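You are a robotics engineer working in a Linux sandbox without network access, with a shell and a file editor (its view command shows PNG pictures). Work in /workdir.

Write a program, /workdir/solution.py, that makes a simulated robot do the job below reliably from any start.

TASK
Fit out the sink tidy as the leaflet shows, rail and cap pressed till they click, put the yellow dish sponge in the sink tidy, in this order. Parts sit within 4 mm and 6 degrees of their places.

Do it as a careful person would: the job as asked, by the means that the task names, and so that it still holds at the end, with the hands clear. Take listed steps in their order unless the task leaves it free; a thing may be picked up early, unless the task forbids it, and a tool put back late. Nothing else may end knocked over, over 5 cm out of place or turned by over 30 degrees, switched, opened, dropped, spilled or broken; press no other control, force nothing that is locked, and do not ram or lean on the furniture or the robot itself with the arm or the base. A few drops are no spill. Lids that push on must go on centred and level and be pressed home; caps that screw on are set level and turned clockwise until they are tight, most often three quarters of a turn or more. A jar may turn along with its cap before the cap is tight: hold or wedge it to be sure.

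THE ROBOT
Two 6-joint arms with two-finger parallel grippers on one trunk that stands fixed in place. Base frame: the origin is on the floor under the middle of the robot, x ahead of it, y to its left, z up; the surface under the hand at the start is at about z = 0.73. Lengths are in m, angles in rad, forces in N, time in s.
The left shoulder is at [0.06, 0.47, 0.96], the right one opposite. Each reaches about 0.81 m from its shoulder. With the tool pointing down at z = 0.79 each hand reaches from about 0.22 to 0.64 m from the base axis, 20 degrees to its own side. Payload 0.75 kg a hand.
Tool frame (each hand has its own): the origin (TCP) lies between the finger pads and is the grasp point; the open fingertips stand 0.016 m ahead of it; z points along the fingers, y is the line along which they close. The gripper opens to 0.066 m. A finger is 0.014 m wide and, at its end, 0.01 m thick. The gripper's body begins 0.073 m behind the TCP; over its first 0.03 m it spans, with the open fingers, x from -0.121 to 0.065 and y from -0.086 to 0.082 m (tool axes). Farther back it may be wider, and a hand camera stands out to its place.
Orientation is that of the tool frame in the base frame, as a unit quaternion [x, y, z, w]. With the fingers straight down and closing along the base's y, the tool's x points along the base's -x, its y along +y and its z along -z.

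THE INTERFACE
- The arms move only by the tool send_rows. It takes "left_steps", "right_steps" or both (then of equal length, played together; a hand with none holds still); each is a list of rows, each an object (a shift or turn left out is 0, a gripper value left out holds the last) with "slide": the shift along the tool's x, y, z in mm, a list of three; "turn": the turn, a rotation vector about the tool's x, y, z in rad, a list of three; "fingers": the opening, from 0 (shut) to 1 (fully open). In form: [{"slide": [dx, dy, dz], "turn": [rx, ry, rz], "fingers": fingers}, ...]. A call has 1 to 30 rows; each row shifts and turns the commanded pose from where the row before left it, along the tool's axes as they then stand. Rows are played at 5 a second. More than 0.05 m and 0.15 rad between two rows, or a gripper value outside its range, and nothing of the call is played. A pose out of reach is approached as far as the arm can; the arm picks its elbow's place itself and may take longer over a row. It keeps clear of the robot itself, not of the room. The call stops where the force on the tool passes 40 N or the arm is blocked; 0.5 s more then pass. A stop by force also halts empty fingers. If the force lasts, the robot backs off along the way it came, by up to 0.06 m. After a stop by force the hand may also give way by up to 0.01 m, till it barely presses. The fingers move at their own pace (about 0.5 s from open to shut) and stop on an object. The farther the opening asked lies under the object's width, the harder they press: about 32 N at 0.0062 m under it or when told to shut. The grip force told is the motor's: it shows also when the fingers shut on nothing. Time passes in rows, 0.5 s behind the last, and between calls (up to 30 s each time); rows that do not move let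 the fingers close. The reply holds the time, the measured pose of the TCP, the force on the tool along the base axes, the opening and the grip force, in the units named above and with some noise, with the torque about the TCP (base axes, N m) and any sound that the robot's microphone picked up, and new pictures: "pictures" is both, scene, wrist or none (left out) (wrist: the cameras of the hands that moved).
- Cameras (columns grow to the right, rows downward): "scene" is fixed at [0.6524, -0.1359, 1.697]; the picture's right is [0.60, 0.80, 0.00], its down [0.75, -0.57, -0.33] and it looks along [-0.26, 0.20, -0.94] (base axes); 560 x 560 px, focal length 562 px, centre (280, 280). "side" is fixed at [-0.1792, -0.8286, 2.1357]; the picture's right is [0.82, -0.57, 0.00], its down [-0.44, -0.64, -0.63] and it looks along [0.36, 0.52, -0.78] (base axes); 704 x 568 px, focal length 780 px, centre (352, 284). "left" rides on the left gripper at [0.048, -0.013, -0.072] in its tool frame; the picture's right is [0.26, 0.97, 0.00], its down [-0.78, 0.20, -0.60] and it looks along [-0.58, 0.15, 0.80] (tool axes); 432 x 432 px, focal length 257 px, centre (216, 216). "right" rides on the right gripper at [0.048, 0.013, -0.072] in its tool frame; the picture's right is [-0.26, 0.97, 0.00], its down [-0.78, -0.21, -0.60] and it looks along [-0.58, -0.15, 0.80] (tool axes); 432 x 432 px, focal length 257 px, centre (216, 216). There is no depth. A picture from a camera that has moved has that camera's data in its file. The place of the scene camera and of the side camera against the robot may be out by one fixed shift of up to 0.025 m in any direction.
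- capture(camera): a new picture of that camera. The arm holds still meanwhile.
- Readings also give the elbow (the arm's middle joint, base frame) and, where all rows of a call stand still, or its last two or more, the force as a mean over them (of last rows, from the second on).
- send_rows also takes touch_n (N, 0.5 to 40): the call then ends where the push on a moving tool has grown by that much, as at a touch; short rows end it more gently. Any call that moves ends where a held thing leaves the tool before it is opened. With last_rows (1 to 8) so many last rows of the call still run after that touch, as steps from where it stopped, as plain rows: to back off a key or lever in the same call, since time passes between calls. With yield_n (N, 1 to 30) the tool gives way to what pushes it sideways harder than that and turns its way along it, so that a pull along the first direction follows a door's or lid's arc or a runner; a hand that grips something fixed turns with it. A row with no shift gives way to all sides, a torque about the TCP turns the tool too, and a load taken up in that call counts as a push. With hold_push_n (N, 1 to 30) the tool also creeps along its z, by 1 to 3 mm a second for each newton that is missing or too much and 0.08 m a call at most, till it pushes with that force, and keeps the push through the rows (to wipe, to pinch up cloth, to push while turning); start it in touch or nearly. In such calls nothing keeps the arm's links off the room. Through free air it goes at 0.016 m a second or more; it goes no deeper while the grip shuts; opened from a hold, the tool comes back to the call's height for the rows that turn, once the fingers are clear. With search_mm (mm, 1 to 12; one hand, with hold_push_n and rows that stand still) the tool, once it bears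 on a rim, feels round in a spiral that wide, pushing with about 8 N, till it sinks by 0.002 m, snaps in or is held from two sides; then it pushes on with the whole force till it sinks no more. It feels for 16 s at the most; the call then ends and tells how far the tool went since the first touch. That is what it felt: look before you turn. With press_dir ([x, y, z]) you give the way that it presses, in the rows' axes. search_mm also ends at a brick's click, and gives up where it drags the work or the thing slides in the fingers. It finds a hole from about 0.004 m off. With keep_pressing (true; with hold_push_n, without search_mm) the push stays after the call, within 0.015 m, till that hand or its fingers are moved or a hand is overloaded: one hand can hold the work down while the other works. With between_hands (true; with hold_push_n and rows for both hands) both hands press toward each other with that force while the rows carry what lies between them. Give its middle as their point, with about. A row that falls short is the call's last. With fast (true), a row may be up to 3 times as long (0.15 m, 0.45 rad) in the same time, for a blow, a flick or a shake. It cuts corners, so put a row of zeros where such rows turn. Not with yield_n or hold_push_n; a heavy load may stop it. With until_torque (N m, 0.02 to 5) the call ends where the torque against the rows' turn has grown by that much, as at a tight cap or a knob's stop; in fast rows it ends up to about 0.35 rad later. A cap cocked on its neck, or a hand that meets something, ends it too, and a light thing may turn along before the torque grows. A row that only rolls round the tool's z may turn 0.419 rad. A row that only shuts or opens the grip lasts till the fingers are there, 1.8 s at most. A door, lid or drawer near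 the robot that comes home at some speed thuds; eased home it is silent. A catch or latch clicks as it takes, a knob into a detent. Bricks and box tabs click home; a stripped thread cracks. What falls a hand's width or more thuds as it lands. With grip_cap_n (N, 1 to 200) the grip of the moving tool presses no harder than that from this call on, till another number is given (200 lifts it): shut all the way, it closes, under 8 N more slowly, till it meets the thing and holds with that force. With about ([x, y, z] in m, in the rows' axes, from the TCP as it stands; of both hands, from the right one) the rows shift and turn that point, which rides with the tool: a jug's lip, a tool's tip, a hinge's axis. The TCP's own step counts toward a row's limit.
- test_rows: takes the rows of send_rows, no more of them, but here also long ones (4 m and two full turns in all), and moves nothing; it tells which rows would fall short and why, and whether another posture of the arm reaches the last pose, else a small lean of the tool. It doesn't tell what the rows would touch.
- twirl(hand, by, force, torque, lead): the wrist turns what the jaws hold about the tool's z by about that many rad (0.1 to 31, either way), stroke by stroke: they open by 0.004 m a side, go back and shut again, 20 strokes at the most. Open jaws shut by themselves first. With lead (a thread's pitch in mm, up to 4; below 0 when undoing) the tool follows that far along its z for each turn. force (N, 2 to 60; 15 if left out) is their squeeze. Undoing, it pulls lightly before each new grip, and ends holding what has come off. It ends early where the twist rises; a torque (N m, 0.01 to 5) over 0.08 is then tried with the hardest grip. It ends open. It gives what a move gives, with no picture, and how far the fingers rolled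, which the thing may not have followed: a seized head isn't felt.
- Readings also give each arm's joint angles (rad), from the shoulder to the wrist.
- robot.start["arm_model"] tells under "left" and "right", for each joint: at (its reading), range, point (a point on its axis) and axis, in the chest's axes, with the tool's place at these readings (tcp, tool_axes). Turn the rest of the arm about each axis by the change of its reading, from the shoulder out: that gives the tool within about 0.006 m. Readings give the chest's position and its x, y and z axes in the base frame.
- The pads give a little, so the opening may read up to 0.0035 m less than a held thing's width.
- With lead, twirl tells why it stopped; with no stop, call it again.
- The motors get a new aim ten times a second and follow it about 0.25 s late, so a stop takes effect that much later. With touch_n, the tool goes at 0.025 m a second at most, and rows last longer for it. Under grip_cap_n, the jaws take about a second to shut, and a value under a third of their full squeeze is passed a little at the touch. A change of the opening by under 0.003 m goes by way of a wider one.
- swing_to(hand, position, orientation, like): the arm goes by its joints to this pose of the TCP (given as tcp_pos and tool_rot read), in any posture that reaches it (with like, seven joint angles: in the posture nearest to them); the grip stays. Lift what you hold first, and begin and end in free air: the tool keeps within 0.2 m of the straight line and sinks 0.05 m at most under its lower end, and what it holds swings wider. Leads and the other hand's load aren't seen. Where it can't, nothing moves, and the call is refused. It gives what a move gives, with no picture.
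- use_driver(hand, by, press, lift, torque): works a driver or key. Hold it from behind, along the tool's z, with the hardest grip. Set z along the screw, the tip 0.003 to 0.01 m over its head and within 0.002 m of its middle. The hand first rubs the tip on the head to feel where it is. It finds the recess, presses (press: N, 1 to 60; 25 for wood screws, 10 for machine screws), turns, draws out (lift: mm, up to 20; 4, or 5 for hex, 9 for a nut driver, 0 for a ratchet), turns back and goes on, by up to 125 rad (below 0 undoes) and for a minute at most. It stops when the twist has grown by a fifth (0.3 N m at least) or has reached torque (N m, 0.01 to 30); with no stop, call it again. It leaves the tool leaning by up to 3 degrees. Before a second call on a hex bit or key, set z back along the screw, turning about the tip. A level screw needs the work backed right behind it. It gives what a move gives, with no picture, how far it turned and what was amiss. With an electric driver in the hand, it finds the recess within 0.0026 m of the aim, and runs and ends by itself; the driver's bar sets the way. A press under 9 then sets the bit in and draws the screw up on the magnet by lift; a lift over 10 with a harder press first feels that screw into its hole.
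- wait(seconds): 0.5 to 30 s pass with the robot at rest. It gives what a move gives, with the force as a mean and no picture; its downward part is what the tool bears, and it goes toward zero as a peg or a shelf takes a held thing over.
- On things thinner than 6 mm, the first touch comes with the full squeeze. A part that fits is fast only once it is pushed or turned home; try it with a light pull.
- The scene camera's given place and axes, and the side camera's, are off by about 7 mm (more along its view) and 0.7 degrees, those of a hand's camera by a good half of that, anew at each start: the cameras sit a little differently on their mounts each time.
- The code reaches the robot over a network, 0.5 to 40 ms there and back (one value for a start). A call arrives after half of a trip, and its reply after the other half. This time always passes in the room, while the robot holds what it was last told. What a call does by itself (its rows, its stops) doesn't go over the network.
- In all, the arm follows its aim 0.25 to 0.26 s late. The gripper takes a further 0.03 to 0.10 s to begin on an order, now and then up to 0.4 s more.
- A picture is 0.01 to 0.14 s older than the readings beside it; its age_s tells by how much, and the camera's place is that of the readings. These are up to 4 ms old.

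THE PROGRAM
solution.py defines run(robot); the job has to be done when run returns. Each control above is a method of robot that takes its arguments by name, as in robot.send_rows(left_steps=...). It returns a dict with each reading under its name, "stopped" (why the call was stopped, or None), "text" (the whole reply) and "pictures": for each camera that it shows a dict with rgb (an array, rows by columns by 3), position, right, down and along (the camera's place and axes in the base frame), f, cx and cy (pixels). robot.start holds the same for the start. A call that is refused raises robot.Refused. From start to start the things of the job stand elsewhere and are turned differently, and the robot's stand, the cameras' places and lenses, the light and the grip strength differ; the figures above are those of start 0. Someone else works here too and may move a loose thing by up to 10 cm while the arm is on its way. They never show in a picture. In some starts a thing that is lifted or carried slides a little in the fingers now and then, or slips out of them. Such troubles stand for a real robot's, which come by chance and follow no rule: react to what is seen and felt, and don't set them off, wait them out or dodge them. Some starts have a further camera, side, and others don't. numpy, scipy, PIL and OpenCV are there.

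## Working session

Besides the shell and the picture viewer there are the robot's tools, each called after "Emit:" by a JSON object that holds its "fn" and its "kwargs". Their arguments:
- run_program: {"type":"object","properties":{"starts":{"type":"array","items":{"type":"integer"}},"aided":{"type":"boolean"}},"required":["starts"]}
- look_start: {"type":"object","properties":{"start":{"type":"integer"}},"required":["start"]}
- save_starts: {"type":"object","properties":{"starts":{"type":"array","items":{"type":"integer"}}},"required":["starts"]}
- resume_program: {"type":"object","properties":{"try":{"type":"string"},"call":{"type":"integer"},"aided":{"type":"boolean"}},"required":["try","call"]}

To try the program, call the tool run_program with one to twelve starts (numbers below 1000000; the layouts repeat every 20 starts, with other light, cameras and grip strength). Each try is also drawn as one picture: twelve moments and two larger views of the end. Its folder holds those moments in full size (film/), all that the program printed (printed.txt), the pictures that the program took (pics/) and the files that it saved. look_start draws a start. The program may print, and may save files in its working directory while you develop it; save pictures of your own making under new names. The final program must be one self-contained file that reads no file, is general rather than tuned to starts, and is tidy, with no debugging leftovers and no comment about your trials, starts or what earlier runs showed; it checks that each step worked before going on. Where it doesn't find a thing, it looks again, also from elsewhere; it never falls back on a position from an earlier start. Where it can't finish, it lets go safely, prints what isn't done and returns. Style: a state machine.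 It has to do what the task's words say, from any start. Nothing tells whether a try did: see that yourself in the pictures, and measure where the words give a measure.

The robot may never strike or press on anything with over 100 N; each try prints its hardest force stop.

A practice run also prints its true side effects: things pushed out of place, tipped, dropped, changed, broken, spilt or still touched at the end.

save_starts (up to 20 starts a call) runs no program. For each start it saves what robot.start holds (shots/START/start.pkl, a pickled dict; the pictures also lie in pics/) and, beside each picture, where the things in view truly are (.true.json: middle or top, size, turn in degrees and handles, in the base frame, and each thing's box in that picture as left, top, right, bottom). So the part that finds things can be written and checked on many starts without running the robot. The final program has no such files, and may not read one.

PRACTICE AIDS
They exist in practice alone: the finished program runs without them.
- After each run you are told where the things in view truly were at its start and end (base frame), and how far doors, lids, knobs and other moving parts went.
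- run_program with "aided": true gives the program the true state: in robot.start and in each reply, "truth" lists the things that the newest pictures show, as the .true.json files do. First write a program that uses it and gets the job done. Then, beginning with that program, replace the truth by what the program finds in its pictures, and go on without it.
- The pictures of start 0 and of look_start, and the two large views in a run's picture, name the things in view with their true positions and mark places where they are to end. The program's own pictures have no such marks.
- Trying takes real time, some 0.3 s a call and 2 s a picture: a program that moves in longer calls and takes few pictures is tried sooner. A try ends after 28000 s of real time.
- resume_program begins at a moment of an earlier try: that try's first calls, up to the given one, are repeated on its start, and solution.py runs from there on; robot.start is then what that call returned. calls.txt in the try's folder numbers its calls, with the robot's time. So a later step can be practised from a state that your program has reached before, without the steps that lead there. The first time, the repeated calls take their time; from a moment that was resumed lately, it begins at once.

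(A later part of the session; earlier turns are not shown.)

```bash
cd /workdir && cat src/g_find.py src/h_arm.py src/i_plan.py
```

```text
# ---------------------------------------------------------------- searching a picture for a thing

WORK_AREA = ((0.14, 0.82), (-0.62, 0.62))
TELLTALE = {"tidy": BLUE, "grid": BLACK, "rail": BLACK, "block": WOOD, "bottle": ORANGE, "cap": BLACK, "brush": WOOD,
            "sponge": YELLOW, "bowl": RIM, "leaflet": INK}
HUES = {ORANGE: (0, 0.71), WOOD: (0.62, 0.96), YELLOW: (0.94, 2)}
ROUND = ("bottle", "cap", "brush", "bowl")
UPRIGHT = np.eye(4)
TOPPLED = {"grid": [rx(17 * DEG), rx(-17 * DEG), ry(11 * DEG), ry(-11 * DEG)], "rail": [rx(88 * DEG), rx(107 * DEG), rx(70 * DEG)],
           "bottle": [ry(90 * DEG)], "cap": [ry(90 * DEG), ry(135 * DEG)], "brush": [ry(95 * DEG)],
           "sponge": [rx(25 * DEG), rx(-25 * DEG), ry(18 * DEG), ry(-18 * DEG)]}
ENOUGH = 12


def resting(name, R):
    """The pose of a thing that is turned by R and set down with its middle over the origin."""
    points = SHAPES[name].points @ R.T
    return pose(R, np.r_[-(points.min(0) + points.max(0))[:2] / 2, -points[:, 2].min()])


def rests_of(name):
    """The ways in which a thing may lie after a fall."""
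    return [UPRIGHT] * (name != "rail") + [resting(name, R) for R in TOPPLED.get(name, ())]


class Stencil:
    """Points within and just around a thing's telltale colour, as it rests in a given way."""

    def __init__(self, name, rest):
        shape, cell = SHAPES[name], 1.5 * MM
        points = apply(rest, shape.points)
        self.margin = {"tidy": 7, "block": 5, "sponge": 5, "bowl": 4, "leaflet": 7}.get(name, 3) * MM
        low, high = points.min(0) - 3 * self.margin, points.max(0) + 3 * self.margin
        x, y = np.mgrid[low[0]:high[0]:cell, low[1]:high[1]:cell]
        rays = np.c_[x.ravel(), y.ravel(), np.full(x.size, -5.0)]
        depth, solid = shape.cast(apply(inv(rest), 5 * UP), rays @ rest[:3, :3])
        mask = (np.isfinite(depth) & (shape.material[solid] == TELLTALE[name])).reshape(x.shape)
        z = np.where(np.isfinite(depth), 5 - 5 * depth, 0).reshape(x.shape)
        inward = distance_transform_edt(mask) * cell
        outward, nearest = distance_transform_edt(~mask, return_indices=True)
        edge = min(self.margin, 0.7 * inward.max())
        within = evenly(np.argwhere((inward >= edge) & (inward <= 2 * edge + cell)))
        beside = evenly(np.argwhere(abs(outward * cell - 1.4 * self.margin) < cell / 2))
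        within, beside = tuple(within.T), tuple(beside.T)
        closest = tuple(nearest[:, beside[0], beside[1]])
        self.within = np.c_[x[within], y[within], z[within]]
        self.top = np.c_[x[beside], y[beside], z[beside] if name == "leaflet" else maximum_filter(z * mask, 9)[closest]]
        self.normal = np.c_[x[beside] - x[closest], y[beside] - y[closest]]
        coloured = points[shape.edges[shape.material[shape.owner] == TELLTALE[name]].ravel()]
        self.foot = self.top[:, 2] if name == "leaflet" else np.full(len(self.top), coloured[:, 2].min())


def evenly(items, count=48):
    return items[np.random.default_rng(0).permutation(len(items))[np.arange(count) % len(items)]]


def cue(view, scene, name):
    """How much each pixel speaks for the named thing, leaving out what other things explain."""
    material, colour = TELLTALE[name], view.rgb / view.white.astype("f4")
    if material == RIM:
        grey = cv2.GaussianBlur(colour[..., 1], (0, 0), 0.8)
        fits = ramp(np.hypot(*np.gradient(grey)), 0.01, 0.06)
    elif material == BLUE:
        fits = ramp(coldness(colour), 0.03, 0.06)
    else:
        fits = looks_like(colour)[..., material]
    if material in HUES:
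        green = (colour[..., 1] + 0.02) / (colour[..., 0] + 0.02)
        fits *= ramp(np.minimum(green - HUES[material][0], HUES[material][1] - green), -0.04, 0.04)
    fits = np.ascontiguousarray(fits, "f4")
    for key, (shape, T) in scene.items():
        if key != name:
            for k in np.flatnonzero(np.isin(shape.material, (material, FINGER, MASK, INK))):
                points = apply(T, shape.points[np.unique(shape.edges[shape.owner == k])])
                if view.depth(points).min() > 0.005:
                    cv2.fillConvexPoly(fits, cv2.convexHull(view.project(points).round().astype("i4")), 0.3)
    return np.pad(fits, 1, constant_values=0.3)


def search(view, fits, name, rest, area, count=3):
    """The best few (score, pose) of a thing resting in a given way within an area of the table."""
    stencil = Stencil(name, rest)

    def lookup(points):
        pixels = np.clip(view.project(points).round().astype(int) + 1, 0, view.size + 1)
        return fits[pixels[..., 1], pixels[..., 0]]
    anchor = stencil.within[0]
    (low, high), step = np.transpose(area), 0.8 * stencil.margin
    (x0, y0), (x1, y1) = low - norm(anchor[:2]), high + norm(anchor[:2])
    spots = np.mgrid[x0:x1:step, y0:y1:step].reshape(2, -1).T
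    spots = np.c_[spots, np.full(len(spots), TABLE_Z + anchor[2])]
    upright = tilt_of(rest) < 0.1
    turns = np.arange(0, np.pi if upright else 2 * np.pi, stencil.margin / SHAPES[name].radius)
    turns = [0.0] if upright and name in ROUND else np.arange(-0.3, 0.3, 0.04) if name == "leaflet" else turns
    spots = spots if name in ("bowl", "leaflet") else spots[lookup(spots) > 0.5]
    found = []
    for yaw in turns:
        R = rz(yaw)
        origins = spots - R @ anchor
        origins = origins[np.all((origins[:, :2] > low) & (origins[:, :2] < high), axis=1)]
        score = np.zeros(len(origins))
        for k in range(0, 48, 8):
            part = slice(k, k + 8)
            beside = origins[:, None] + stencil.top[part] @ R.T
            facing = (view.T[:2, 3] - origins[:, :2]) @ (stencil.normal[part] @ R[:2, :2].T).T > 0
            beside[..., 2] = np.where(facing, TABLE_Z + stencil.foot[part], beside[..., 2])
            score += (lookup(origins[:, None] + stencil.within[part] @ R.T) - lookup(beside)).sum(1)
            keep = score > 0.2 * (k + 4)
            origins, score = origins[keep], score[keep]
        found += [(score[i] / 48, pose(R, origins[i]) @ rest) for i in np.argsort(-score)[:20]]
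    best = []
    for score, T in sorted(found, key=lambda f: -f[0]):
        if len(best) < count and all(norm(T[:3, 3] - other[:3, 3]) > 0.025 for _, other in best):
            best.append((score, T))
    return best


def around(T, reach):
    return [(max(x - reach, low), min(x + reach, high)) for x, (low, high) in zip(T[:2, 3], WORK_AREA)]


def align(belief, view):
    """Turns a camera that is unsure of its aim onto the large things that are already known."""
    for name in ("tidy", "sponge", "block", "bottle"):
        if name not in belief.things or belief.parent[name] is not None or view.name == "scene":
            continue
        view.T, T = belief.pose(view.name + " camera"), belief.pose(name)
        doubt = belief.doubt(name, view.name + " camera")
        if view.inside(view.project(T[:3, 3]), 20) and doubt * view.f > 4 * view.depth(T[:3, 3]) > 0:
            fits = cue(view, belief.scene(view), name)
            for score, seen in search(view, fits, name, UPRIGHT, around(T, 4 * doubt), 1):
                turn = 0 if name in ROUND else wrap(yaw_of(seen) - yaw_of(T), np.pi)
                if score > 0.6 and abs(turn) < 0.25:
                    belief.pin(view, name, pose(rz(turn) @ T[:3, :3], seen[:3, 3]))


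def discover(belief, views, name, area=WORK_AREA, rests=(UPRIGHT,), holders=()):
    """Searches views for a thing, loose or in holders given as (thing, pose on it); tells whether it was found."""
    guesses = [(0.9, base, local, None) for base, local in holders if base in belief.things]
    for view in views:
        view.T = belief.pose(view.name + " camera")
        fits = cue(view, belief.scene(view), name)
        guesses += [(score, None, T, view) for rest in rests for score, T in search(view, fits, name, rest, area)]
    if name == "tidy":
        guesses += [(score, None, T @ pose(rz(np.pi)), view) for score, _, T, view in guesses]
    fallen = len(rests) > 1
    sigma = spread((60, 60, 8), (6, 6, 15)) if fallen else spread((60, 60, 3), (3, 3, 15)) if name == "sponge" else \
        spread((60, 60, 0.3), (0.15, 0.15, 15))
    before, best, merit = belief.save(), None, 0
    for score, base, T, view in sorted(guesses, key=lambda guess: -guess[0])[:14 if fallen else 5]:
        if score < (0.2 if name == "bowl" else 0.4) or score + 2 < merit:
            break
        belief.hang(name, base, T, spread((1, 1, 0.5), (1.5, 0.5, 0.5)) if base else sigma)
        if view:
            belief.pin(view, name, T)
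        count, share = (99, 1) if name in ("bowl", "leaflet") else belief.fit(views, [name]).get(name, (0, 0))
        note("  guess", name, base, view and view.name, score, T[:3, 3], tilt_of(T) / DEG, count, share) if fallen else 0  # dev
        if count >= 8 and share > 0.6 and score + 2 * share > merit:
            best, merit = belief.save(), score + 2 * share
        belief.restore(before)
    belief.restore(best or before)
    return best is not None


def overall(support):
    return sum(count * share for count, share in support.values()) / max(1, sum(count for count, _ in support.values()))


def refind(belief, views, name):
    """Tries the old place of a thing, then its close surroundings, then a search; tells whether one of them fits."""
    before, T = belief.save(), belief.pose(name)
    wider = spread((5, 1, 5), (4, 8, 4)) if belief.parent[name] in HANDS else spread((5, 5, 0), (0, 0, 4))
    best, merit = None, 0.45
    for margin, sigma in ((0, np.zeros(6)), (0.12, wider)):
        belief.loosen(name, sigma)
        count, share = belief.fit(views, [name]).get(name, (0, 0))
        note("  refind", name, margin, count, share)  # dev
        if count >= ENOUGH and share - margin > merit:
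            best, merit = belief.save(), share - margin
        belief.restore(before)
    if merit < 0.55 and belief.parent[name] is None and any(view.name == "scene" for view in views):
        if tilt_of(T) < 0.2 and discover(belief, views, name, around(T, 0.13)):
            note("  moved", name, gap(T, belief.pose(name)) / spread(1, 1))  # dev
            return True
    belief.restore(best or before)
    return best is not None


def track(belief, views):
    """Brings the belief up to date with new pictures; tells for each thing in sight whether it was found."""
    names = belief.trackable()
    before = belief.save()
    support = belief.fit(views, names)
    if overall(support) < 0.6:
        belief.restore(before)
        for view in views:
            if view.name in HANDS:
                belief.loosen(view.name, spread(3, 1))
        looser = belief.save()
        other = belief.fit(views, names)
        note("  loose hands", overall(support), overall(other))  # dev
        if overall(other) > overall(support) + 0.15:
            before, support = looser, other
    doubtful = [name for name, (count, share) in support.items() if count >= ENOUGH and share < 0.62]
    note("  support", *["%s %d/%d" % (n, c, 100 * s) for n, (c, s) in support.items()])  # dev
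    found = {name: True for name, (count, _) in support.items() if count >= ENOUGH}
    if doubtful or overall(support) < 0.6:
        belief.restore(before)
        belief.fit(views, [name for name in names if name not in doubtful])
        for name in doubtful:
            found[name] = refind(belief, views, name)
    return found


# ---------------------------------------------------------------- driving an arm

PLAY = np.array([0.004, 0.013, 0.009, 0.003, 0.003, 0.003])
STIFFNESS = np.array([43, 265, 227, 10.4, 37, 10.4])
FULL_WIDTH = 0.066
RUN_UP = 0.011


def between(hand, a, b, step):
    """Joint angles from a (left out) to b, close enough together to make one row each."""
    shares = np.linspace(0, 1, 2 + int(abs(b - a).max() / 0.03))
    poses = [forward(hand, a + s * (b - a)) for s in shares]
    gaps = [gap(A, B) for A, B in zip(poses, poses[1:])]
    cost = np.cumsum([0] + [max(norm(d[:3]) / step, norm(d[3:]) / 0.14, 1e-9) for d in gaps])
    return [a + s * (b - a) for s in np.interp(np.linspace(0, cost[-1], 1 + int(np.ceil(cost[-1])))[1:], cost, shares)]


class Arm:
    """Drives one arm by joint angles, making up for its sag and the play in its joints."""

    def __init__(self, robot, belief, hand):
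        self.robot, self.belief, self.hand = robot, belief, hand
        self.sag = np.array([0, -0.023, -0.01, 0, 0, 0])
        self.command = self.q + self.sag
        self.reply = robot.start

    @property
    def q(self):
        return self.belief.joints[self.hand]

    @property
    def pose(self):
        return self.belief.pose(self.hand)

    @property
    def width(self):
        return self.belief.width[self.hand]

    def swing(self, q):
        T = forward(self.hand, q + self.sag)
        self.reply = self.robot.swing_to(hand=self.hand, position=list(T[:3, 3]),
                                         orientation=list(Rotation.from_matrix(T[:3, :3]).as_quat()))
        self.belief.take(self.reply)
        self.command = q + self.sag

    def send(self, rows, **options):
        """Plays the rows; tells whether all of them were played."""
        for k in range(0, len(rows), 30):
            self.reply = self.robot.send_rows(**{self.hand + "_steps": rows[k:k + 30]}, **options)
            self.belief.take(self.reply)
            if self.reply["stopped"]:
                self.command = self.q + self.sag
                return False
        return True

    def play(self, commands, step=0.04, rest=1, **options):
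        rows = []
        for command in commands:
            for q in between(self.hand, self.command, command, step):
                change = inv(forward(self.hand, self.command)) @ forward(self.hand, q)
                rows.append({"slide": list(change[:3, 3] / MM), "turn": list(rotvec(change))})
                self.command = q
        return self.send(rows + [{"slide": [0, 0, 0]}] * rest, **options)

    def follow(self, path, step=0.04, learn=True, **options):
        """Goes through the joint angles of the path, taking up the play before each change of way."""
        commands, last, way = [], self.q, np.full(6, 9.0)
        for q in path:
            before, way = way, np.clip((q - last) / 0.0015, -1, 1)
            if abs(way - before).max() > 1:
                commands.append(last + self.sag + way * PLAY)
            commands.append(q + self.sag + way * PLAY)
            last = q
        done = self.play(commands, step, **options)
        if done and learn:
            moved = abs(way) == 1
            self.sag[moved] = (self.command - way * PLAY - self.q)[moved]
        return done

    def line(self, *poses, **options):
        """Goes along straight lines through the given true poses of the tool."""
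        path, start = [], self.pose
        for end in poses:
            change = gap(start, end)
            count = 1 + int(norm(change[:3]) / 0.015)
            path += [self.belief.joints_for(self.hand, nudge(start, change * (k + 1) / count)) for k in range(count)]
            start = end
        return self.follow(path, **options)

    def glide(self, start, end, step=0.0015, **options):
        """Moves on slowly by the way between two poses, which leaves every joint's lag as it is."""
        change = gap(start, end)
        path = [self.belief.joints_for(self.hand, nudge(start, change * share)) for share in np.linspace(0, 1, 4)]
        return self.play([self.command + q - path[0] for q in path[1:]], step, **options)

    def arrive(self, goal, way, point=(0, 0, 0), tolerance=1.0 * MM, tries=5):
        """Runs up to a pose along a way, each joint from one side, until a point of the tool is well in line."""
        q, back = (self.belief.joints_for(self.hand, shift(-distance * way) @ goal) for distance in (0, RUN_UP))
        side = np.where(q < back, -1, 1)
        for _ in range(tries):
            lag = self.sag + side * PLAY
            if not (self.play([back + lag - side * (2 * PLAY + 0.005)], 0.015, rest=0)
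                    and self.play([back + lag], 0.004, rest=0) and self.play([q + lag], 0.0015)):
                return False
            self.sag += 0.7 * (q - self.q)
            error = apply(self.pose, point) - apply(goal, point)
            note("  arrive", error / MM, gap(goal, self.pose)[3:] / DEG)  # dev
            if norm(error - 0.7 * way * (way @ error)) < tolerance:
                break
        return True

    def push(self, rest, force, point):
        """Aims so far past a resting command that the soft joints press straight down at a point of the tool."""
        J = lever(self.pose[:3, :3] @ point) @ links(self.hand, self.q + self.belief.offsets[self.hand])[3]
        return self.play([rest - force * J[2] / STIFFNESS], 0.004, rest=2)

    def grip(self, width, **options):
        return self.send([{"fingers": float(np.clip(width / FULL_WIDTH, 0, 1))}], **options)


# ---------------------------------------------------------------- planning

PARK = {hand: backward(hand, tool_pose((0.28, side * 0.45, 1.05), -side * 70 * DEG)) for hand, side in zip(HANDS, (1, -1))}
OTHER = dict(zip(HANDS, HANDS[::-1]))
BERTH = {"leaflet": 0.01, "bowl": 0.004, "stand": 0.012, "arm": 0.025}
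BACK_OFF = 0.07


def raised(T, height):
    return shift(0, 0, height) @ T


def backed(T, distance=BACK_OFF):
    return T @ shift(0, 0, -distance)


def within_reach(hand, T):
    wrist = T[:3, 3] - WRIST * T[:3, 2] - SHOULDER[hand]
    return shift(wrist * min(0, 0.58 / norm(wrist) - 1)) @ T


def strain(q):
    """How awkward a posture is; infinite if the arm cannot take it."""
    room = room_in_joints(q)
    if room < 0.03:
        return np.inf
    return 4 * max(0, 0.3 - room) + 2 * max(0, 1.0 - q[2]) ** 2 + 2 * max(0, 0.7 - q[4]) ** 2 + 0.1 * q[3] ** 2


def crowding(clearance):
    return np.inf if clearance < 0.001 else 2.5 * max(0, 1 - clearance / 0.018) ** 2


class Room:
    """What one hand must keep clear of, as points on the surfaces of things and of the other arm."""

    def __init__(self, belief, hand, without=()):
        self.belief, self.hand = belief, hand
        bodies = [(SHAPES[name], belief.pose(name), BERTH.get(name, 0)) for name in belief.things
                  if name not in without and belief.parent[name] != hand]
        bodies += [(shape, T, BERTH["arm"]) for shape, T in belief.robot_parts(OTHER[hand]).values()]
        self.dots = np.vstack([apply(T, shape.dots) for shape, T, _ in bodies])
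        self.berth = np.concatenate([np.full(len(shape.dots), berth) for shape, _, berth in bodies])

    def distance(self, shape, T):
        near = np.square(self.dots - apply(T, shape.middle)).sum(1) < (shape.radius + 0.06) ** 2
        return (shape.distance(apply(inv(T), self.dots[near])) - self.berth[near]).min() if near.any() else 0.05

    def clearance(self, q, width, load=None):
        """The least distance of the hand, and of a load (shape, pose in the hand), from all else."""
        parts = self.belief.robot_parts(self.hand, q, width)
        del parts[self.hand, "upper arm"]
        bodies = list(parts.values()) + ([(load[0], parts[self.hand, "gripper"][1] @ load[1])] if load else [])
        return min(min(self.distance(shape, T), 6 * (apply(T, shape.points)[:, 2].min() - TABLE_Z)) for shape, T in bodies)

    def route(self, goal, load=None):
        """Joint angles that lead to the goal, as low over the things as leaves good room."""
        hand, start, width = self.hand, self.belief.joints[self.hand], self.belief.width[self.hand]
        ends = [(forward(hand, q)[:3, 3], 0.8 * self.clearance(q, width, load)) for q in (start, goal)]

        def lifted(q, z):
            T = forward(hand, q)
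            return np.clip(backward(hand, within_reach(hand, raised(T, max(0, z - T[2, 3])))), LOWEST_JOINTS, HIGHEST_JOINTS)

        def slack(path, worst):
            least = 0
            for a, b in zip([start] + path, path):
                for q in between(hand, a, b, 0.02):
                    p = forward(hand, q)[:3, 3]
                    need = min(0.03, *(room + 0.25 * norm(p - end) for end, room in ends))
                    least = min(least, self.clearance(q, width, load) - need)
                    if least < worst:
                        return least
            return least
        best, most = None, -np.inf
        for detour in ([], [PARK[hand]]):
            for z in np.arange(min(p[2] for p, _ in ends), 1.12, 0.035):
                path = [lifted(start, z), *detour, lifted(goal, z), goal]
                room = slack(path, most)
                if room > most:
                    best, most = path, room
                if most > -0.002:
                    return best
        note("tight route", most)  # dev
        return best if most > -0.02 else None


def cheapest(options, extra, limit=np.inf):
    """The least (cost, option) of options given as (first cost, option), with a dearer cost added where it matters."""
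    best = (limit, None)
    for cost, option in sorted(options, key=lambda entry: entry[0]):
        if cost >= best[0]:
            break
        cost += extra(option)
        if cost < best[0]:
            best = (cost, option)
    return best if best[1] is not None else (np.inf, None)


def best_pose(room, poses, moves, width, limit=np.inf):
    """Of tool poses given as (cost, pose), the one from which the given small moves are made with most ease."""
    options = []
    for cost, T in poses:
        joints = [room.belief.joints_for(room.hand, T)]
        if strain(joints[0]) < np.inf:
            joints += [room.belief.joints_for(room.hand, move(T)) for move in moves]
            options.append((cost + max(map(strain, joints)), (T, joints)))
    cost, option = cheapest(options, lambda option: max(crowding(room.clearance(q, width)) for q in option[1]), limit)
    return cost, option and option[0]


def best_viewpoint(belief, hand, targets, shunned):
    """The cost and the joint angles for a close view of all target points, best not along the shunned way."""
    room, centre, options = Room(belief, hand), np.mean(targets, axis=0), []
    hiding = [(SHAPES[name], belief.pose(name)) for name in belief.things] + list(belief.robot_parts(OTHER[hand]).values())
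    for yaw, slope, lean, distance in product(np.arange(-180, 180, 15) * DEG, np.array([25, 38, 52, 65]) * DEG,
                                              np.array([18, 38]) * DEG, (0.18, 0.23, 0.29, 0.36, 0.45)):
        way = rz(yaw) @ [np.cos(slope), 0, -np.sin(slope)]
        T = tool_pose(centre - distance * way, yaw, np.pi / 2 - slope - lean) @ shift(-belief.mount[hand][:3, 3])
        q = belief.joints_for(hand, T)
        options.append((0.5 * strain(q) + 5 * distance + 2 * abs(way @ shunned) ** 2, q))

    def hindrance(q):
        if room.clearance(q, FULL_WIDTH) < 0.025:
            return np.inf
        parts = belief.robot_parts(hand, q, FULL_WIDTH)
        camera = parts[hand, "gripper"][1] @ belief.mount[hand]
        rays, local = targets - camera[:3, 3], apply(inv(camera), targets)
        hidden = abs(local[:, :2]).max(1) > 0.72 * local[:, 2]
        for shape, T in hiding + [parts[hand, "finger+"], parts[hand, "finger-"]]:
            hidden |= shape.cast(apply(inv(T), camera[:3, 3]), rays @ T[:3, :3])[0] < 1 - 0.015 / norm(rays, axis=1)
        return 4 * hidden.mean()
    return cheapest(options, hindrance)
```

```bash
cd /workdir && ./build dev && cat dev/p1.py && cat dev/tail.py && cat dev/sum.py dev/fin.py && time ./py dev/p1.py 2>&1 | tail -40
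```

```text
1789 lines
exec(open("/workdir/dev/lib.py").read())
def note(*a): pass
from multiprocessing import Pool
def one(s):
    st,rep,pics=parked(s);B=Belief(st);B.take(rep);tr=truth(s);t=time.time()
    discover(B,[B.view('scene',pics['scene'])],'leaflet')
    if 'bowl' not in tr: tr['bowl']=on_table(*(tr['sponge'][:2,3]+[0,.042]))
    for n,T in tr.items():
        if n!='leaflet': B.hang(n,None,T,spread(.5,.3))
    out=[];ground=ConvexHull(np.vstack([apply(B.pose(n),SHAPES[n].points[SHAPES[n].points[:,2]<.005])[:,:2] for n in B.things if n!='stand'])).equations
    for step in STEPS:
      for k in range(2):
        mv,h,G=plan_move(B,step,ground)
        if h is None: out.append(step.name+' NONE');mv=step
        else:
            room=Room(B,h,without=[step.name]);c,T=plan_place(room,mv,G);P=B.pose(step.name)@G
            pit=np.arcsin(-G[2,0])/DEG;rol=np.arcsin(G[2,1])/DEG;q=B.joints_for(h,P)
            if c>.6 or strain(q)>.6 or mv is not step or k or abs(pit)>25: out.append('%s%s %s p%.0f%s %.1f/%.0f+%.1f/%.0f'%(step.name[:3],'' if mv is step else '->%s'%T[:2,3],h[0],pit,' r%.0f'%rol if abs(rol)>1 else '',strain(q),1e3*room.clearance(q,step.wide),c,1e3*room.clearance(B.joints_for(h,T),step.loose)))
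        B.hang(step.name,mv.base,mv.seats[0][1],spread(.5,.3))
        if mv is step: break
    print(s,'%.0fs'%(time.time()-t),' | '.join(out),flush=True)
Pool(2).map(one,list(map(int,sys.argv[1:] or range(20))),1)


import pickle, time
np.set_printoptions(precision=1, suppress=True, linewidth=200)
DEV = dict(t=0.0, n=0, look=0, truth={}, log=None, t0=time.time())
def fmt(a):
    if isinstance(a, (float, np.floating)): return '%.2f' % a
    if isinstance(a, np.ndarray): return '[' + ' '.join(('%.3f' if abs(a).max() < .9 and a.size < 6 else '%.1f') % x for x in a.ravel()) + ']'
    return str(a)
def note(*a):
    if DEV['log'] is None: DEV['log'] = open('log.txt', 'w')
    print('%d %.0fs' % (DEV['n'], DEV['t']), *map(fmt, a), file=DEV['log'], flush=True)
def note_before(job, views):
    DEV['before'] = job.belief.save()
TRUE = {'sink tidy': ('tidy', (0, 8, 18)), 'drain grid': ('grid', (0, 0, 30)), 'cloth rail': ('rail', (0, 0, 61)), 'soap bottle': ('bottle', (0, 0, 53.5)),
        'soap cap': ('cap', (0, 0, 13.3)), 'pot brush': ('brush', (0, 0, 39)), 'rail block': ('block', (0, 0, 20))}
def note_after(job, views):
    B = job.belief; out = []
    for name, t in DEV['truth'].items():
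        if name in TRUE and TRUE[name][0] in B.things and 'centre' in t:
            n, c = TRUE[name]
            if job.step is None or n in (job.step.name, job.step.base):
                out += [n, (apply(B.pose(n), MM * np.array(c)) - t['centre']) / MM, '%.0f' % (0 if n in ROUND else wrap(yaw_of(B.pose(n)) - t['yaw'] * DEG, np.pi) / DEG)]
    DEV['truth'] = {}
    note('  look#%d' % DEV['look'], *[v.name for v in views], *out)
    pickle.dump(dict(before=DEV.pop('before', None), after=B.save(), step=job.step and job.step.name, hand=job.hand, seat=job.seat,
                     views=[{k: x for k, x in vars(v).items() if k != 'outlines'} for v in views]), open('look%03d.pkl' % DEV['look'], 'wb'))
    DEV['look'] += 1
robot_keys = {'stopped', 'text', 'time_s', 'chest position', 'chest axes', 'pictures', 'truth', 'stops so far', 'taken'}
class Spy:
    def __init__(s, robot): s.r = robot; s.start = robot.start; s.Refused = robot.Refused; s.calls = []
    def __getattr__(s, k):
        def call(**kw):
            r = getattr(s.r, k)(**kw); DEV['n'] += 1; DEV['t'] = r.get('time_s', DEV['t'])
            tr = r.get('truth')
            if tr:
                for t in (tr['things'] if isinstance(tr, dict) and 'things' in tr else tr): DEV['truth'][t['name']] = t
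            if r.get('stopped'): note('STOPPED', r['stopped'])
            for key in r:
                if key not in robot_keys and not key.startswith(('left', 'right')): note('TEXT', key, str(r[key])[:200])
            s.calls.append((k, kw, {a: b for a, b in r.items() if a != 'pictures'}))
            return r
        return call
plain_run = run
def run(robot):
    spy = Spy(robot)
    try: plain_run(spy)
    except Exception:
        import traceback; note(traceback.format_exc()); raise
    finally:
        pickle.dump(spy.calls, open('calls.pkl', 'wb')); note('END real %.0fs' % (time.time() - DEV['t0']))
# sum.py run : one line per start
import sys,glob,re
for d in sorted(glob.glob('/workdir/runs/%s*'%sys.argv[1]),key=lambda d:int(d.split('start')[-1])):
    L=[l.split(None,2) for l in open(d+'/log.txt') if re.match(r'\d+ \d+s',l)];out=[];cur=None;aims=0
    for n,t,x in L:
        w=x.split()
        if w[0]=='STATE':
            if w[1]=='approach' and (w[2],w[3])!=cur: cur=(w[2],w[3]);out.append('| %s/%s'%(w[2][:3],w[3][0]))
            if w[1]=='aim': aims+=1
            if w[1]=='insert':
                if aims>2: out.append('aim%d'%aims)
                aims=0
            if w[1] in('withdraw','retreat','give_up') or w[1]=='seek' and int(n)>6: out.append('%s@%s'%(w[1].upper(),n))
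        elif w[0] in('SLIP','moved'): out.append('%s@%s%s'%(w[0].upper(),n,' '+w[1] if w[0]=='moved' else ''))
        elif w[0]=='STOPPED' and 'left the tool' not in x: out.append('STOP@%s(%s)'%(n,x[30:70].strip()))
        elif w[0]=='RESULT':
            v=[float(a) for a in x[x.index('[')+1:x.index(']')].split()];out.append('%.1f%s'%((v[0]**2+v[1]**2+v[2]**2)**.5,'' if w[2]=='True' else '?'))
        elif w[0]=='press' and w[1]!='4' and 'snap' in x: out.append('F'+w[1])
        elif w[0]=='detour' and (not out or out[-1]!='det'): out.append('det')
        elif w[0]=='Traceback': out.append('CRASH')
        elif w[0]=='END': out.append('END %s %s'%(t,w[2]))
    print(d.split('start')[-1],*out)
# fin.py run : final true offsets in tidy frame (aided runs)
import sys,pickle,glob,numpy as np
np.set_printoptions(precision=1,suppress=True)
S={'drain grid':(-31.1,0),'cloth rail':(-31.1,73.6),'soap bottle':(94.5,31.2),'pot brush':(94.5,-31.2)}
for r in sys.argv[1:]:
  for d in sorted(glob.glob('/workdir/runs/%s*'%r),key=lambda d:int(d.split('start')[-1])):
    T={}
    for k,kw,rep in pickle.load(open(d+'/calls.pkl','rb')):
        tr=rep.get('truth')
        if tr:
            for t in (tr['things'] if isinstance(tr,dict) and 'things' in tr else tr):
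                if 'centre' in t: T[t['name']]=t
    if not T: continue
    t=T['sink tidy'];a=np.radians(t['yaw']);R=np.array([[np.cos(a),-np.sin(a)],[np.sin(a),np.cos(a)]])
    o=np.array(t['centre'][:2])-R@[0,.008]
    print(d.split('start')[-1],t['yaw'],*['%s %s'%(n.split()[1],R.T@(np.array(T[n]['centre'][:2])-o)*1e3-s) for n,s in S.items()])
print(T['sink tidy'],T['pot brush'])
1 7s gri r p-15 0.6/36+0.8/9 | cap r p0 0.0/23+0.7/9 | spo l p0 0.0/10+1.5/18
0 14s rai r p-29 r15 0.0/49+0.5/50 | cap r p0 0.0/21+0.7/9
2 11s rai r p-29 r15 0.0/49+0.0/50 | cap r p-15 0.0/23+0.8/8 | bru r p30 0.4/42+0.3/12
3 6s gri r p-15 0.3/11+0.7/9 | cap r p-15 0.0/16+0.7/9 | spo l p0 0.0/10+1.5/18
4 11s rai r p29 r-15 0.0/44+0.3/50 | cap r p0 0.0/15+0.7/9
5 10s rai r p35 r-28 0.3/40+1.0/38 | cap r p-15 0.0/22+1.0/8
6 6s gri r p-30 0.3/17+0.7/9 | cap r p0 0.0/18+0.7/9 | spo l p0 0.0/10+1.0/16
8 6s gri r p-15 0.6/9+0.8/8 | cap r p-15 0.0/23+0.7/9 | spo l p0 0.0/10+1.1/17
7 14s gri l p0 0.2/49+0.9/7 | cap r p0 0.0/15+0.7/9 | spo l p0 0.0/9+1.1/16
9 6s gri r p-15 0.0/19+0.8/9 | cap r p-15 0.0/19+0.7/9 | spo l p0 0.0/9+1.5/18
10 45s gri l p-30 1.0/7+0.5/10 | cap r p30 1.0/6+0.8/8 | spo l p0 0.1/11+1.0/16
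12 6s gri r p-30 0.2/17+0.7/9 | cap r p0 0.0/18+0.7/9 | spo l p0 0.0/9+1.1/16
13 17s gri l p0 0.0/32+0.9/7 | cap r p-30 0.0/12+0.7/8 | spo l p0 0.0/8+0.9/9
11 99s gri r p20 0.1/16+0.9/7 | cap r p-15 0.0/23+0.8/8 | bru r p-15 0.0/37+1.0/9 | spo l p0 0.0/10+2.9/12
14 44s gri l p-30 0.1/15+0.7/9 | bot->[ 0.54 -0.  ] r p30 0.0/33+0.7/29 | bot l p30 0.7/28+0.1/20 | cap r p-30 0.0/20+1.0/8 | bru->[ 0.54 -0.  ] r p30 0.0/35+0.6/32 | bru l p30 0.6/26+0.7/14 | spo l p0 0.0/9+2.0/12
15 13s gri r p20 0.0/28+1.0/7 | cap r p-15 0.0/17+0.7/9
16 6s gri r p-15 0.2/22+0.7/9 | cap r p0 0.0/15+0.7/9 | spo l p0 0.0/10+1.0/16
18 21s gri l p-30 0.1/18+0.4/11 | cap r p-30 0.0/8+0.7/8 | spo l p0 0.2/7+0.9/9
17 39s cap r p0 0.0/23+0.7/9 | bru->[ 0.38 -0.2 ] r p40 0.8/10+0.0/40 | bru r p0 0.0/23+0.0/19 | spo l p0 0.0/10+1.0/24
19 182s gri l p-30 0.7/11+1.2/9 | bot r p10 0.0/50+1.5/10 | cap r p-15 0.0/23+0.8/9 | bru r p20 0.0/20+2.8/4 | spo l p0 0.0/9+2.9/12
real	6m8.351s
user	9m6.542s
sys	0m2.590s
```

Emit:
{"fn": "run_program", "kwargs": {"starts": [5,6,10,12,17,19], "aided": true}}

```text
start 5: the program ran to its end; ended at 685 s after 378 calls; force stops 0; side effects: none; picture: runs/020_start5/film.png
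truly, at the start (base frame, m): sink tidy middle [0.438, 0.106, 0.748], turned -101.0 degrees; drain grid middle [0.616, 0.149, 0.76], turned -92.0 degrees; soap bottle middle [0.414, -0.144, 0.783], turned -69.0 degrees; pot brush middle [0.546, -0.158, 0.769], turned -59.0 degrees; cloth rail middle [0.648, -0.159, 0.799], turned -85.0 degrees; soap cap middle [0.496, -0.236, 0.743], turned 14.0 degrees; dish sponge middle [0.491, 0.381, 0.75]; sink tidy top [0.435, 0.138, 0.741], turned -101.0 degrees; steel bowl middle [0.493, 0.423, 0.767], turned -92.0 degrees; dish sponge middle [0.494, 0.465, 0.75]
truly, at the end (base frame, m): sink tidy middle [0.438, 0.107, 0.748], turned -101.0 degrees; drain grid middle [0.436, 0.138, 0.765], turned -101.0 degrees; soap bottle middle [0.445, 0.011, 0.788], turned 83.0 degrees; pot brush middle [0.381, 0.023, 0.774], turned -96.0 degrees; cloth rail middle [0.508, 0.126, 0.799], turned -101.0 degrees; soap cap middle [0.445, 0.011, 0.846], turned -87.0 degrees; dish sponge middle [0.435, 0.14, 0.757]; sink tidy top [0.436, 0.139, 0.741], turned -101.0 degrees; steel bowl middle [0.493, 0.423, 0.767], turned -92.0 degrees; dish sponge middle [0.494, 0.465, 0.75]
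The tidy is fitted out and the sponge is in it.

start 6: the program ran to its end; ended at 598 s after 336 calls; force stops 0; side effects: none; picture: runs/020_start6/film.png
truly, at the start (base frame, m): sink tidy middle [0.415, -0.053, 0.748], turned -87.0 degrees; drain grid middle [0.588, -0.034, 0.76], turned -94.0 degrees; soap bottle middle [0.425, -0.305, 0.783], turned 136.0 degrees; pot brush middle [0.454, -0.397, 0.769], turned 148.0 degrees; cloth rail middle [0.608, -0.257, 0.799], turned -81.0 degrees; soap cap middle [0.521, -0.344, 0.743], turned -174.0 degrees; dish sponge middle [0.496, 0.205, 0.75]; sink tidy top [0.405, -0.023, 0.741], turned -87.0 degrees; steel bowl middle [0.501, 0.247, 0.767], turned -97.0 degrees; dish sponge middle [0.506, 0.288, 0.75]; rail block middle [0.608, -0.257, 0.75], turned -81.0 degrees
truly, at the end (base frame, m): sink tidy middle [0.416, -0.052, 0.748], turned -87.0 degrees; drain grid middle [0.407, -0.022, 0.765], turned -87.0 degrees; soap bottle middle [0.444, -0.146, 0.788], turned -132.0 degrees; pot brush middle [0.382, -0.151, 0.774], turned -117.0 degrees; cloth rail middle [0.48, -0.018, 0.799], turned -87.0 degrees; soap cap middle [0.444, -0.146, 0.846], turned -144.0 degrees; dish sponge middle [0.41, -0.022, 0.757]; sink tidy top [0.406, -0.022, 0.741], turned -87.0 degrees; dish sponge middle [0.506, 0.288, 0.75]; steel bowl middle [0.501, 0.247, 0.767], turned -97.0 degrees
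The tidy is fitted out and the sponge is in it.

start 10: the program ran to its end; ended at 124 s after 65 calls; force stops 0; side effects: none; picture: runs/020_start10/film.png
truly, at the start (base frame, m): sink tidy middle [0.448, -0.055, 0.748], turned -91.0 degrees; drain grid middle [0.614, 0.027, 0.76], turned -97.0 degrees; soap bottle middle [0.433, -0.291, 0.783], turned 15.0 degrees; pot brush middle [0.537, -0.307, 0.769], turned -164.0 degrees; cloth rail middle [0.638, -0.26, 0.799], turned -77.0 degrees; soap cap middle [0.623, -0.11, 0.743], turned -147.0 degrees; dish sponge middle [0.544, 0.244, 0.75]; sink tidy top [0.44, -0.024, 0.741], turned -91.0 degrees; rail block middle [0.638, -0.26, 0.75], turned -77.0 degrees
truly, at the end (base frame, m): sink tidy middle [0.448, -0.055, 0.748], turned -91.0 degrees; drain grid middle [0.648, 0.008, 0.76], turned -105.0 degrees; soap bottle middle [0.433, -0.291, 0.783], turned 15.0 degrees; pot brush middle [0.537, -0.307, 0.769], turned -164.0 degrees; cloth rail middle [0.638, -0.26, 0.799], turned -77.0 degrees; soap cap middle [0.623, -0.11, 0.743], turned -147.0 degrees; dish sponge middle [0.544, 0.244, 0.75]; sink tidy top [0.44, -0.024, 0.741], turned -91.0 degrees; dish sponge middle [0.547, 0.328, 0.75]; steel bowl middle [0.546, 0.286, 0.767], turned -92.0 degrees
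Not done: grid, rail, bottle, cap, brush, sponge

start 12: the program ran to its end; ended at 568 s after 326 calls; force stops 0; side effects: none; picture: runs/020_start12/film.png
truly, at the start (base frame, m): sink tidy middle [0.414, -0.085, 0.748], turned -93.0 degrees; drain grid middle [0.577, -0.051, 0.76], turned -87.0 degrees; soap bottle middle [0.345, -0.29, 0.783], turned 103.0 degrees; pot brush middle [0.427, -0.441, 0.769], turned -56.0 degrees; cloth rail middle [0.58, -0.361, 0.799], turned -85.0 degrees; soap cap middle [0.386, -0.365, 0.743], turned -49.0 degrees; dish sponge middle [0.445, 0.192, 0.75]; sink tidy top [0.407, -0.053, 0.741], turned -93.0 degrees; steel bowl middle [0.438, 0.234, 0.767], turned -81.0 degrees; rail block middle [0.58, -0.361, 0.75], turned -85.0 degrees; dish sponge middle [0.432, 0.275, 0.75]; leaflet middle [0.761, -0.058, 0.863], turned -89.0 degrees
truly, at the end (base frame, m): sink tidy middle [0.414, -0.085, 0.748], turned -93.0 degrees; drain grid middle [0.406, -0.054, 0.765], turned -93.0 degrees; soap bottle middle [0.432, -0.18, 0.788], turned -2.0 degrees; pot brush middle [0.37, -0.177, 0.774], turned -121.0 degrees; cloth rail middle [0.481, -0.057, 0.799], turned -93.0 degrees; soap cap middle [0.432, -0.18, 0.846], turned 37.0 degrees; dish sponge middle [0.407, -0.053, 0.757]; sink tidy top [0.407, -0.053, 0.741], turned -93.0 degrees; dish sponge middle [0.432, 0.275, 0.75]; steel bowl middle [0.438, 0.234, 0.767], turned -81.0 degrees; rail block middle [0.579, -0.36, 0.75], turned -85.0 degrees
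The tidy is fitted out and the sponge is in it.

start 17: the program ran to its end; ended at 433 s after 258 calls; force stops 0; side effects: none; picture: runs/020_start17/film.png
truly, at the start (base frame, m): sink tidy middle [0.339, 0.004, 0.748], turned -101.0 degrees; drain grid middle [0.52, 0.064, 0.76], turned -88.0 degrees; soap bottle middle [0.352, -0.235, 0.783], turned -166.0 degrees; pot brush middle [0.673, -0.169, 0.769], turned -127.0 degrees; cloth rail middle [0.536, -0.176, 0.799], turned -79.0 degrees; soap cap middle [0.409, -0.304, 0.743], turned -16.0 degrees; dish sponge middle [0.384, 0.336, 0.75]; sink tidy top [0.337, 0.036, 0.741], turned -101.0 degrees; steel bowl middle [0.386, 0.378, 0.767], turned -92.0 degrees; dish sponge middle [0.387, 0.42, 0.75]; leaflet middle [0.701, 0.101, 0.863], turned -91.0 degrees; rail block middle [0.536, -0.176, 0.75], turned -79.0 degrees
truly, at the end (base frame, m): sink tidy middle [0.339, 0.004, 0.748], turned -101.0 degrees; drain grid middle [0.336, 0.036, 0.765], turned -101.0 degrees; soap bottle middle [0.344, -0.094, 0.788], turned 150.0 degrees; pot brush middle [0.61, -0.153, 0.752], turned -159.0 degrees; cloth rail middle [0.409, 0.022, 0.799], turned -101.0 degrees; soap cap middle [0.344, -0.094, 0.846], turned -171.0 degrees; dish sponge middle [0.384, 0.336, 0.75]; sink tidy top [0.337, 0.036, 0.741], turned -101.0 degrees; dish sponge middle [0.387, 0.42, 0.75]; steel bowl middle [0.386, 0.378, 0.767], turned -92.0 degrees
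Not done: brush, sponge

start 19: the program ran to its end; ended at 47 s after 23 calls; force stops 0; side effects: none; picture: runs/020_start19/film.png
truly, at the start (base frame, m): sink tidy middle [0.442, -0.051, 0.748], turned 104.0 degrees; drain grid middle [0.619, 0.04, 0.76], turned -90.0 degrees; soap bottle middle [0.473, -0.282, 0.783], turned 40.0 degrees; pot brush middle [0.381, -0.279, 0.769], turned 173.0 degrees; cloth rail middle [0.639, -0.209, 0.799], turned -99.0 degrees; soap cap middle [0.565, -0.261, 0.743], turned 177.0 degrees; dish sponge middle [0.519, 0.256, 0.75]; sink tidy top [0.457, -0.079, 0.741], turned 104.0 degrees; steel bowl middle [0.513, 0.298, 0.767], turned -82.0 degrees; rail block middle [0.639, -0.209, 0.75], turned -99.0 degrees; dish sponge middle [0.507, 0.34, 0.75]
truly, at the end (base frame, m): sink tidy middle [0.442, -0.051, 0.748], turned 104.0 degrees; drain grid middle [0.606, 0.091, 0.76], turned -89.0 degrees; soap bottle middle [0.473, -0.282, 0.783], turned 40.0 degrees; pot brush middle [0.381, -0.279, 0.769], turned 173.0 degrees; cloth rail middle [0.639, -0.209, 0.799], turned -99.0 degrees; soap cap middle [0.565, -0.261, 0.743], turned 177.0 degrees; dish sponge middle [0.519, 0.256, 0.75]; sink tidy top [0.457, -0.079, 0.741], turned 104.0 degrees; dish sponge middle [0.507, 0.34, 0.75]; steel bowl middle [0.513, 0.298, 0.767], turned -82.0 degrees
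Not done: grid, rail, bottle, cap, brush, sponge
```

```bash
cd /workdir && python3 dev/sum.py 020; ./py dev/fin.py 020; cat lg; ./lg 020_start10 0 100 'support|arrive' | cut -c1-220
```

```text
5 | gri/l SLIP@33 SEEK@35 1.4 | rai/r 0.4 | bot/r 1.5 | cap/r MOVED@228 cap RETREAT@228 0.2 | bru/r 2.3 | spo/l 3.7 END 685s 732s
6 | gri/r 0.9 | rai/r 1.7 | bot/r 1.2 | cap/r F8 1.2 | bru/r 2.1 | spo/l 18.7 END 598s 679s
10 | gri/l MOVED@18 grid RETREAT@33 RETREAT@59 GIVE_UP@65 END 124s 166s
12 | gri/r 1.2 | rai/r 1.4 | bot/r 1.9 | cap/r F8 0.2 | bru/r 0.6 | spo/l 18.9 END 568s 632s
17 | gri/l 1.4 | rai/r 1.5 | bot/r 1.6 | cap/r 1.0 det | bru/r SLIP@241 SEEK@243 GIVE_UP@258 END 433s 549s
19 | gri/l MOVED@18 grid GIVE_UP@23 END 47s 91s
5 -101.0 grid [1.1 0.1] rail [-0.9 -0.5] bottle [-1.6  2. ] brush [-1.2 -0.7]
6 -87.0 grid [0.7 0.6] rail [0.5 0.1] bottle [ 0.8 -0.2] brush [2.6 0.1]
10 -91.0 grid [-35.4 206.9] rail [232.8 127.9] bottle [141.7 -34.1] brush [155.9 132.6]
12 -93.0 grid [ 0.6 -1.6] rail [-0.4 -0.2] bottle [-0.6 -0.3] brush [-0.3  0.1]
17 -101.0 grid [ 0.3 -1.1] rail [ 0.1 -0.3] bottle [0.7 0.4] brush [  7.9 335.2]
19 104.0 grid [ 129.2 -185.5] rail [-169.9 -218.5] bottle [-326.1    2.6] brush [-301.   153.5]
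{'name': 'sink tidy', 'centre': [0.442, -0.051, 0.748], 'size': [0.256, 0.148, 0.036], 'yaw': 104.0, 'tilt': 0, 'foot_top_z': [0.73, 0.766]} {'name': 'pot brush', 'centre': [0.381, -0.279, 0.769], 'size': [0.051, 0.05, 0.078], 'yaw': 173.0, 'tilt': 0, 'foot_top_z': [0.73, 0.808]}
#!/bin/bash
# lg run from to [pattern to drop]
f=$(ls -d /workdir/runs/$1* | head -1)/log.txt
awk -v a=$2 -v b=$3 '$1>=a && $1<=b' $f | grep -Ev "${4:-ZZZ}" | cut -d' ' -f1,3- | cut -c1-170
0 STATE survey grid left
5 STATE seek grid left
9   look#0 scene left right grid [1.3 -1.8 0.3] -1
9 STATE inspect grid left
9 STATE choose grid left
11   look#1 scene grid [1.2 -1.8 0.3] -1
13 direct grid 2.75 left
13 STATE approach grid left
18   refind grid 0 839 0.33
18   refind grid 0.12 841 0.34
18   moved grid [4.6 -3.8 -0.0 0.1 0.1 0.7]
18   look#2 left scene grid [5.9 -5.2 0.3] 0
18 STATE line_up grid left
30   look#3 left scene grid [5.3 -5.7 0.3] 0
30 STATE take grid left
33   loose hands 0.12 0.08
33   refind grid 0 468 0.13
33   refind grid 0.12 534 0.07
33   look#4 left grid [-7.7 2.3 0.3] 4
33 before shut [-16.9 -7.1 15.8 1.5 -2.9 -0.0] open 31.60
33 STATE retreat grid left
34 STATE choose grid left
37   refind grid 0 278 0.37
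37   refind grid 0.12 278 1.00
37   look#5 scene grid [3.6 -5.2 0.3] -0
39 direct grid 3.65 left
39 STATE approach grid left
44   look#6 left scene grid [4.6 -5.5 0.3] -1
44 STATE line_up grid left
50   look#7 left scene grid [6.7 -5.4 0.3] -1
50 STATE line_up grid left
56   look#8 left scene grid [6.5 -5.8 0.3] -0
56 STATE take grid left
59   loose hands 0.02 0.03
59   refind grid 0 328 0.02
59   refind grid 0.12 311 0.03
59   look#9 left grid [-13.5 5.2 0.3] 4
59 before shut [21.4 4.6 11.9 -1.6 2.2 -0.3] open 31.60
59 STATE retreat grid left
60 STATE choose grid left
63   refind grid 0 277 0.30
63   refind grid 0.12 276 1.00
63   look#10 scene grid [5.3 -5.9 0.3] -0
65 direct grid inf None
65 STATE give_up grid left
65 STATE let_go grid left
65 END real 166s
```

```bash
cd /workdir && ./lg 020_start19 0 100 'arrive' | cut -c1-220;  ./lg 020_start17 225 300 'arrive' | cut -c1-220
```

```text
0 STATE survey grid left
5 STATE seek grid left
9   look#0 scene left right grid [-3.2 0.7 0.2] 0
9 STATE inspect grid left
9 STATE choose grid left
11   support tidy 133/98 block 63/100 rail 69/94 sponge 38/100 grid 289/100 bottle 41/100 brush 16/100 cap 26/100
11   look#1 scene grid [-3.1 0.6 0.2] 0
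13 direct grid 2.40 left
13 STATE approach grid left
18   loose hands 0.55 0.53
18   support tidy 154/96 block 63/100 rail 71/95 sponge 10/60 grid 740/33 bottle 41/100 brush 16/100 cap 26/100
18   refind grid 0 801 0.08
18   refind grid 0.12 717 0.20
18   moved grid [-18.2 51.8 0.1 -0.0 -0.0 1.5]
18   look#2 left scene grid [-8.1 2.0 0.3] 1
18 STATE choose grid left
21   support tidy 148/97 block 63/100 rail 69/95 sponge 38/100 grid 299/89 bottle 41/100 brush 16/100 cap 26/100
21   look#3 scene grid [-7.1 1.7 0.3] 0
23 direct grid inf None
23 STATE give_up grid left
23 STATE let_go grid left
23 END real 91s
232   support tidy 112/75 block 60/100 rail 49/93 sponge 22/100 grid 305/99 bottle 31/54 brush 78/93 cap 28/100
232   refind bottle 0 32 0.53
232   refind bottle 0.12 33 0.58
232   look#42 right scene brush [-1.7 3.4 -0.3] 0
232 STATE take brush right
235   support brush 101/87
235   look#43 right brush [-1.7 3.5 -0.3] 0
235 before shut [-0.4 -0.2 -0.5 -0.2 -0.2 -0.2] open 57.40
236 width 36.40
236 STATE lift brush right
240   support tidy 112/75 block 67/100 rail 49/93 sponge 22/100 grid 305/99 bottle 31/48 brush 73/80 cap 28/100
240   refind bottle 0 31 0.48
240   refind bottle 0.12 33 0.52
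240   look#44 right scene brush [-1.4 4.0 -0.4] 0
240 STATE carry brush right
241 STOPPED stopped in row 11 (right hand): the held thing left the tool; the commanded pose is now the measured one
241 TEXT stopped in row 11 (right hand) the held thing left the tool; the commanded pose is now the measured one
241 STATE recover brush right
241 SLIP brush [0.601 -0.261 0.884]
243 STATE seek brush right
248   guess brush tidy None 0.90 [0.095 -0.031 0.005] 0.00 12 0.00
248   guess brush None scene 0.81 [0.631 -0.183 0.756] 95.00 20 1.00
248   look#45 scene left right brush [-1.4 3.7 -0.4] 0
248 STATE inspect brush right
248 watch right 1.37
253   support tidy 113/70 block 102/100 rail 50/94 sponge 29/100 grid 305/99 bottle 31/48 cap 28/100
253   refind bottle 0 31 0.48
253   refind bottle 0.12 33 0.55
253   guess brush tidy None 0.90 [0.095 -0.031 0.005] 0.00 12 0.00
253   guess brush None right 0.89 [0.616 -0.192 0.756] 95.00 71 1.00
253   look#46 scene right brush [-1.7 3.6 -0.2] 0
253 STATE inspect brush right
253 STATE choose brush right
256   support tidy 114/71 block 71/100 rail 50/94 sponge 29/100 grid 305/99 bottle 32/50 cap 27/100 brush 20/95
256   refind bottle 0 32 0.50
256   refind bottle 0.12 33 0.48
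256   look#47 scene brush [-1.7 3.5 -0.1] 0
258 direct brush inf None
258 STATE give_up brush right
258 STATE let_go brush right
258 END real 549s
```

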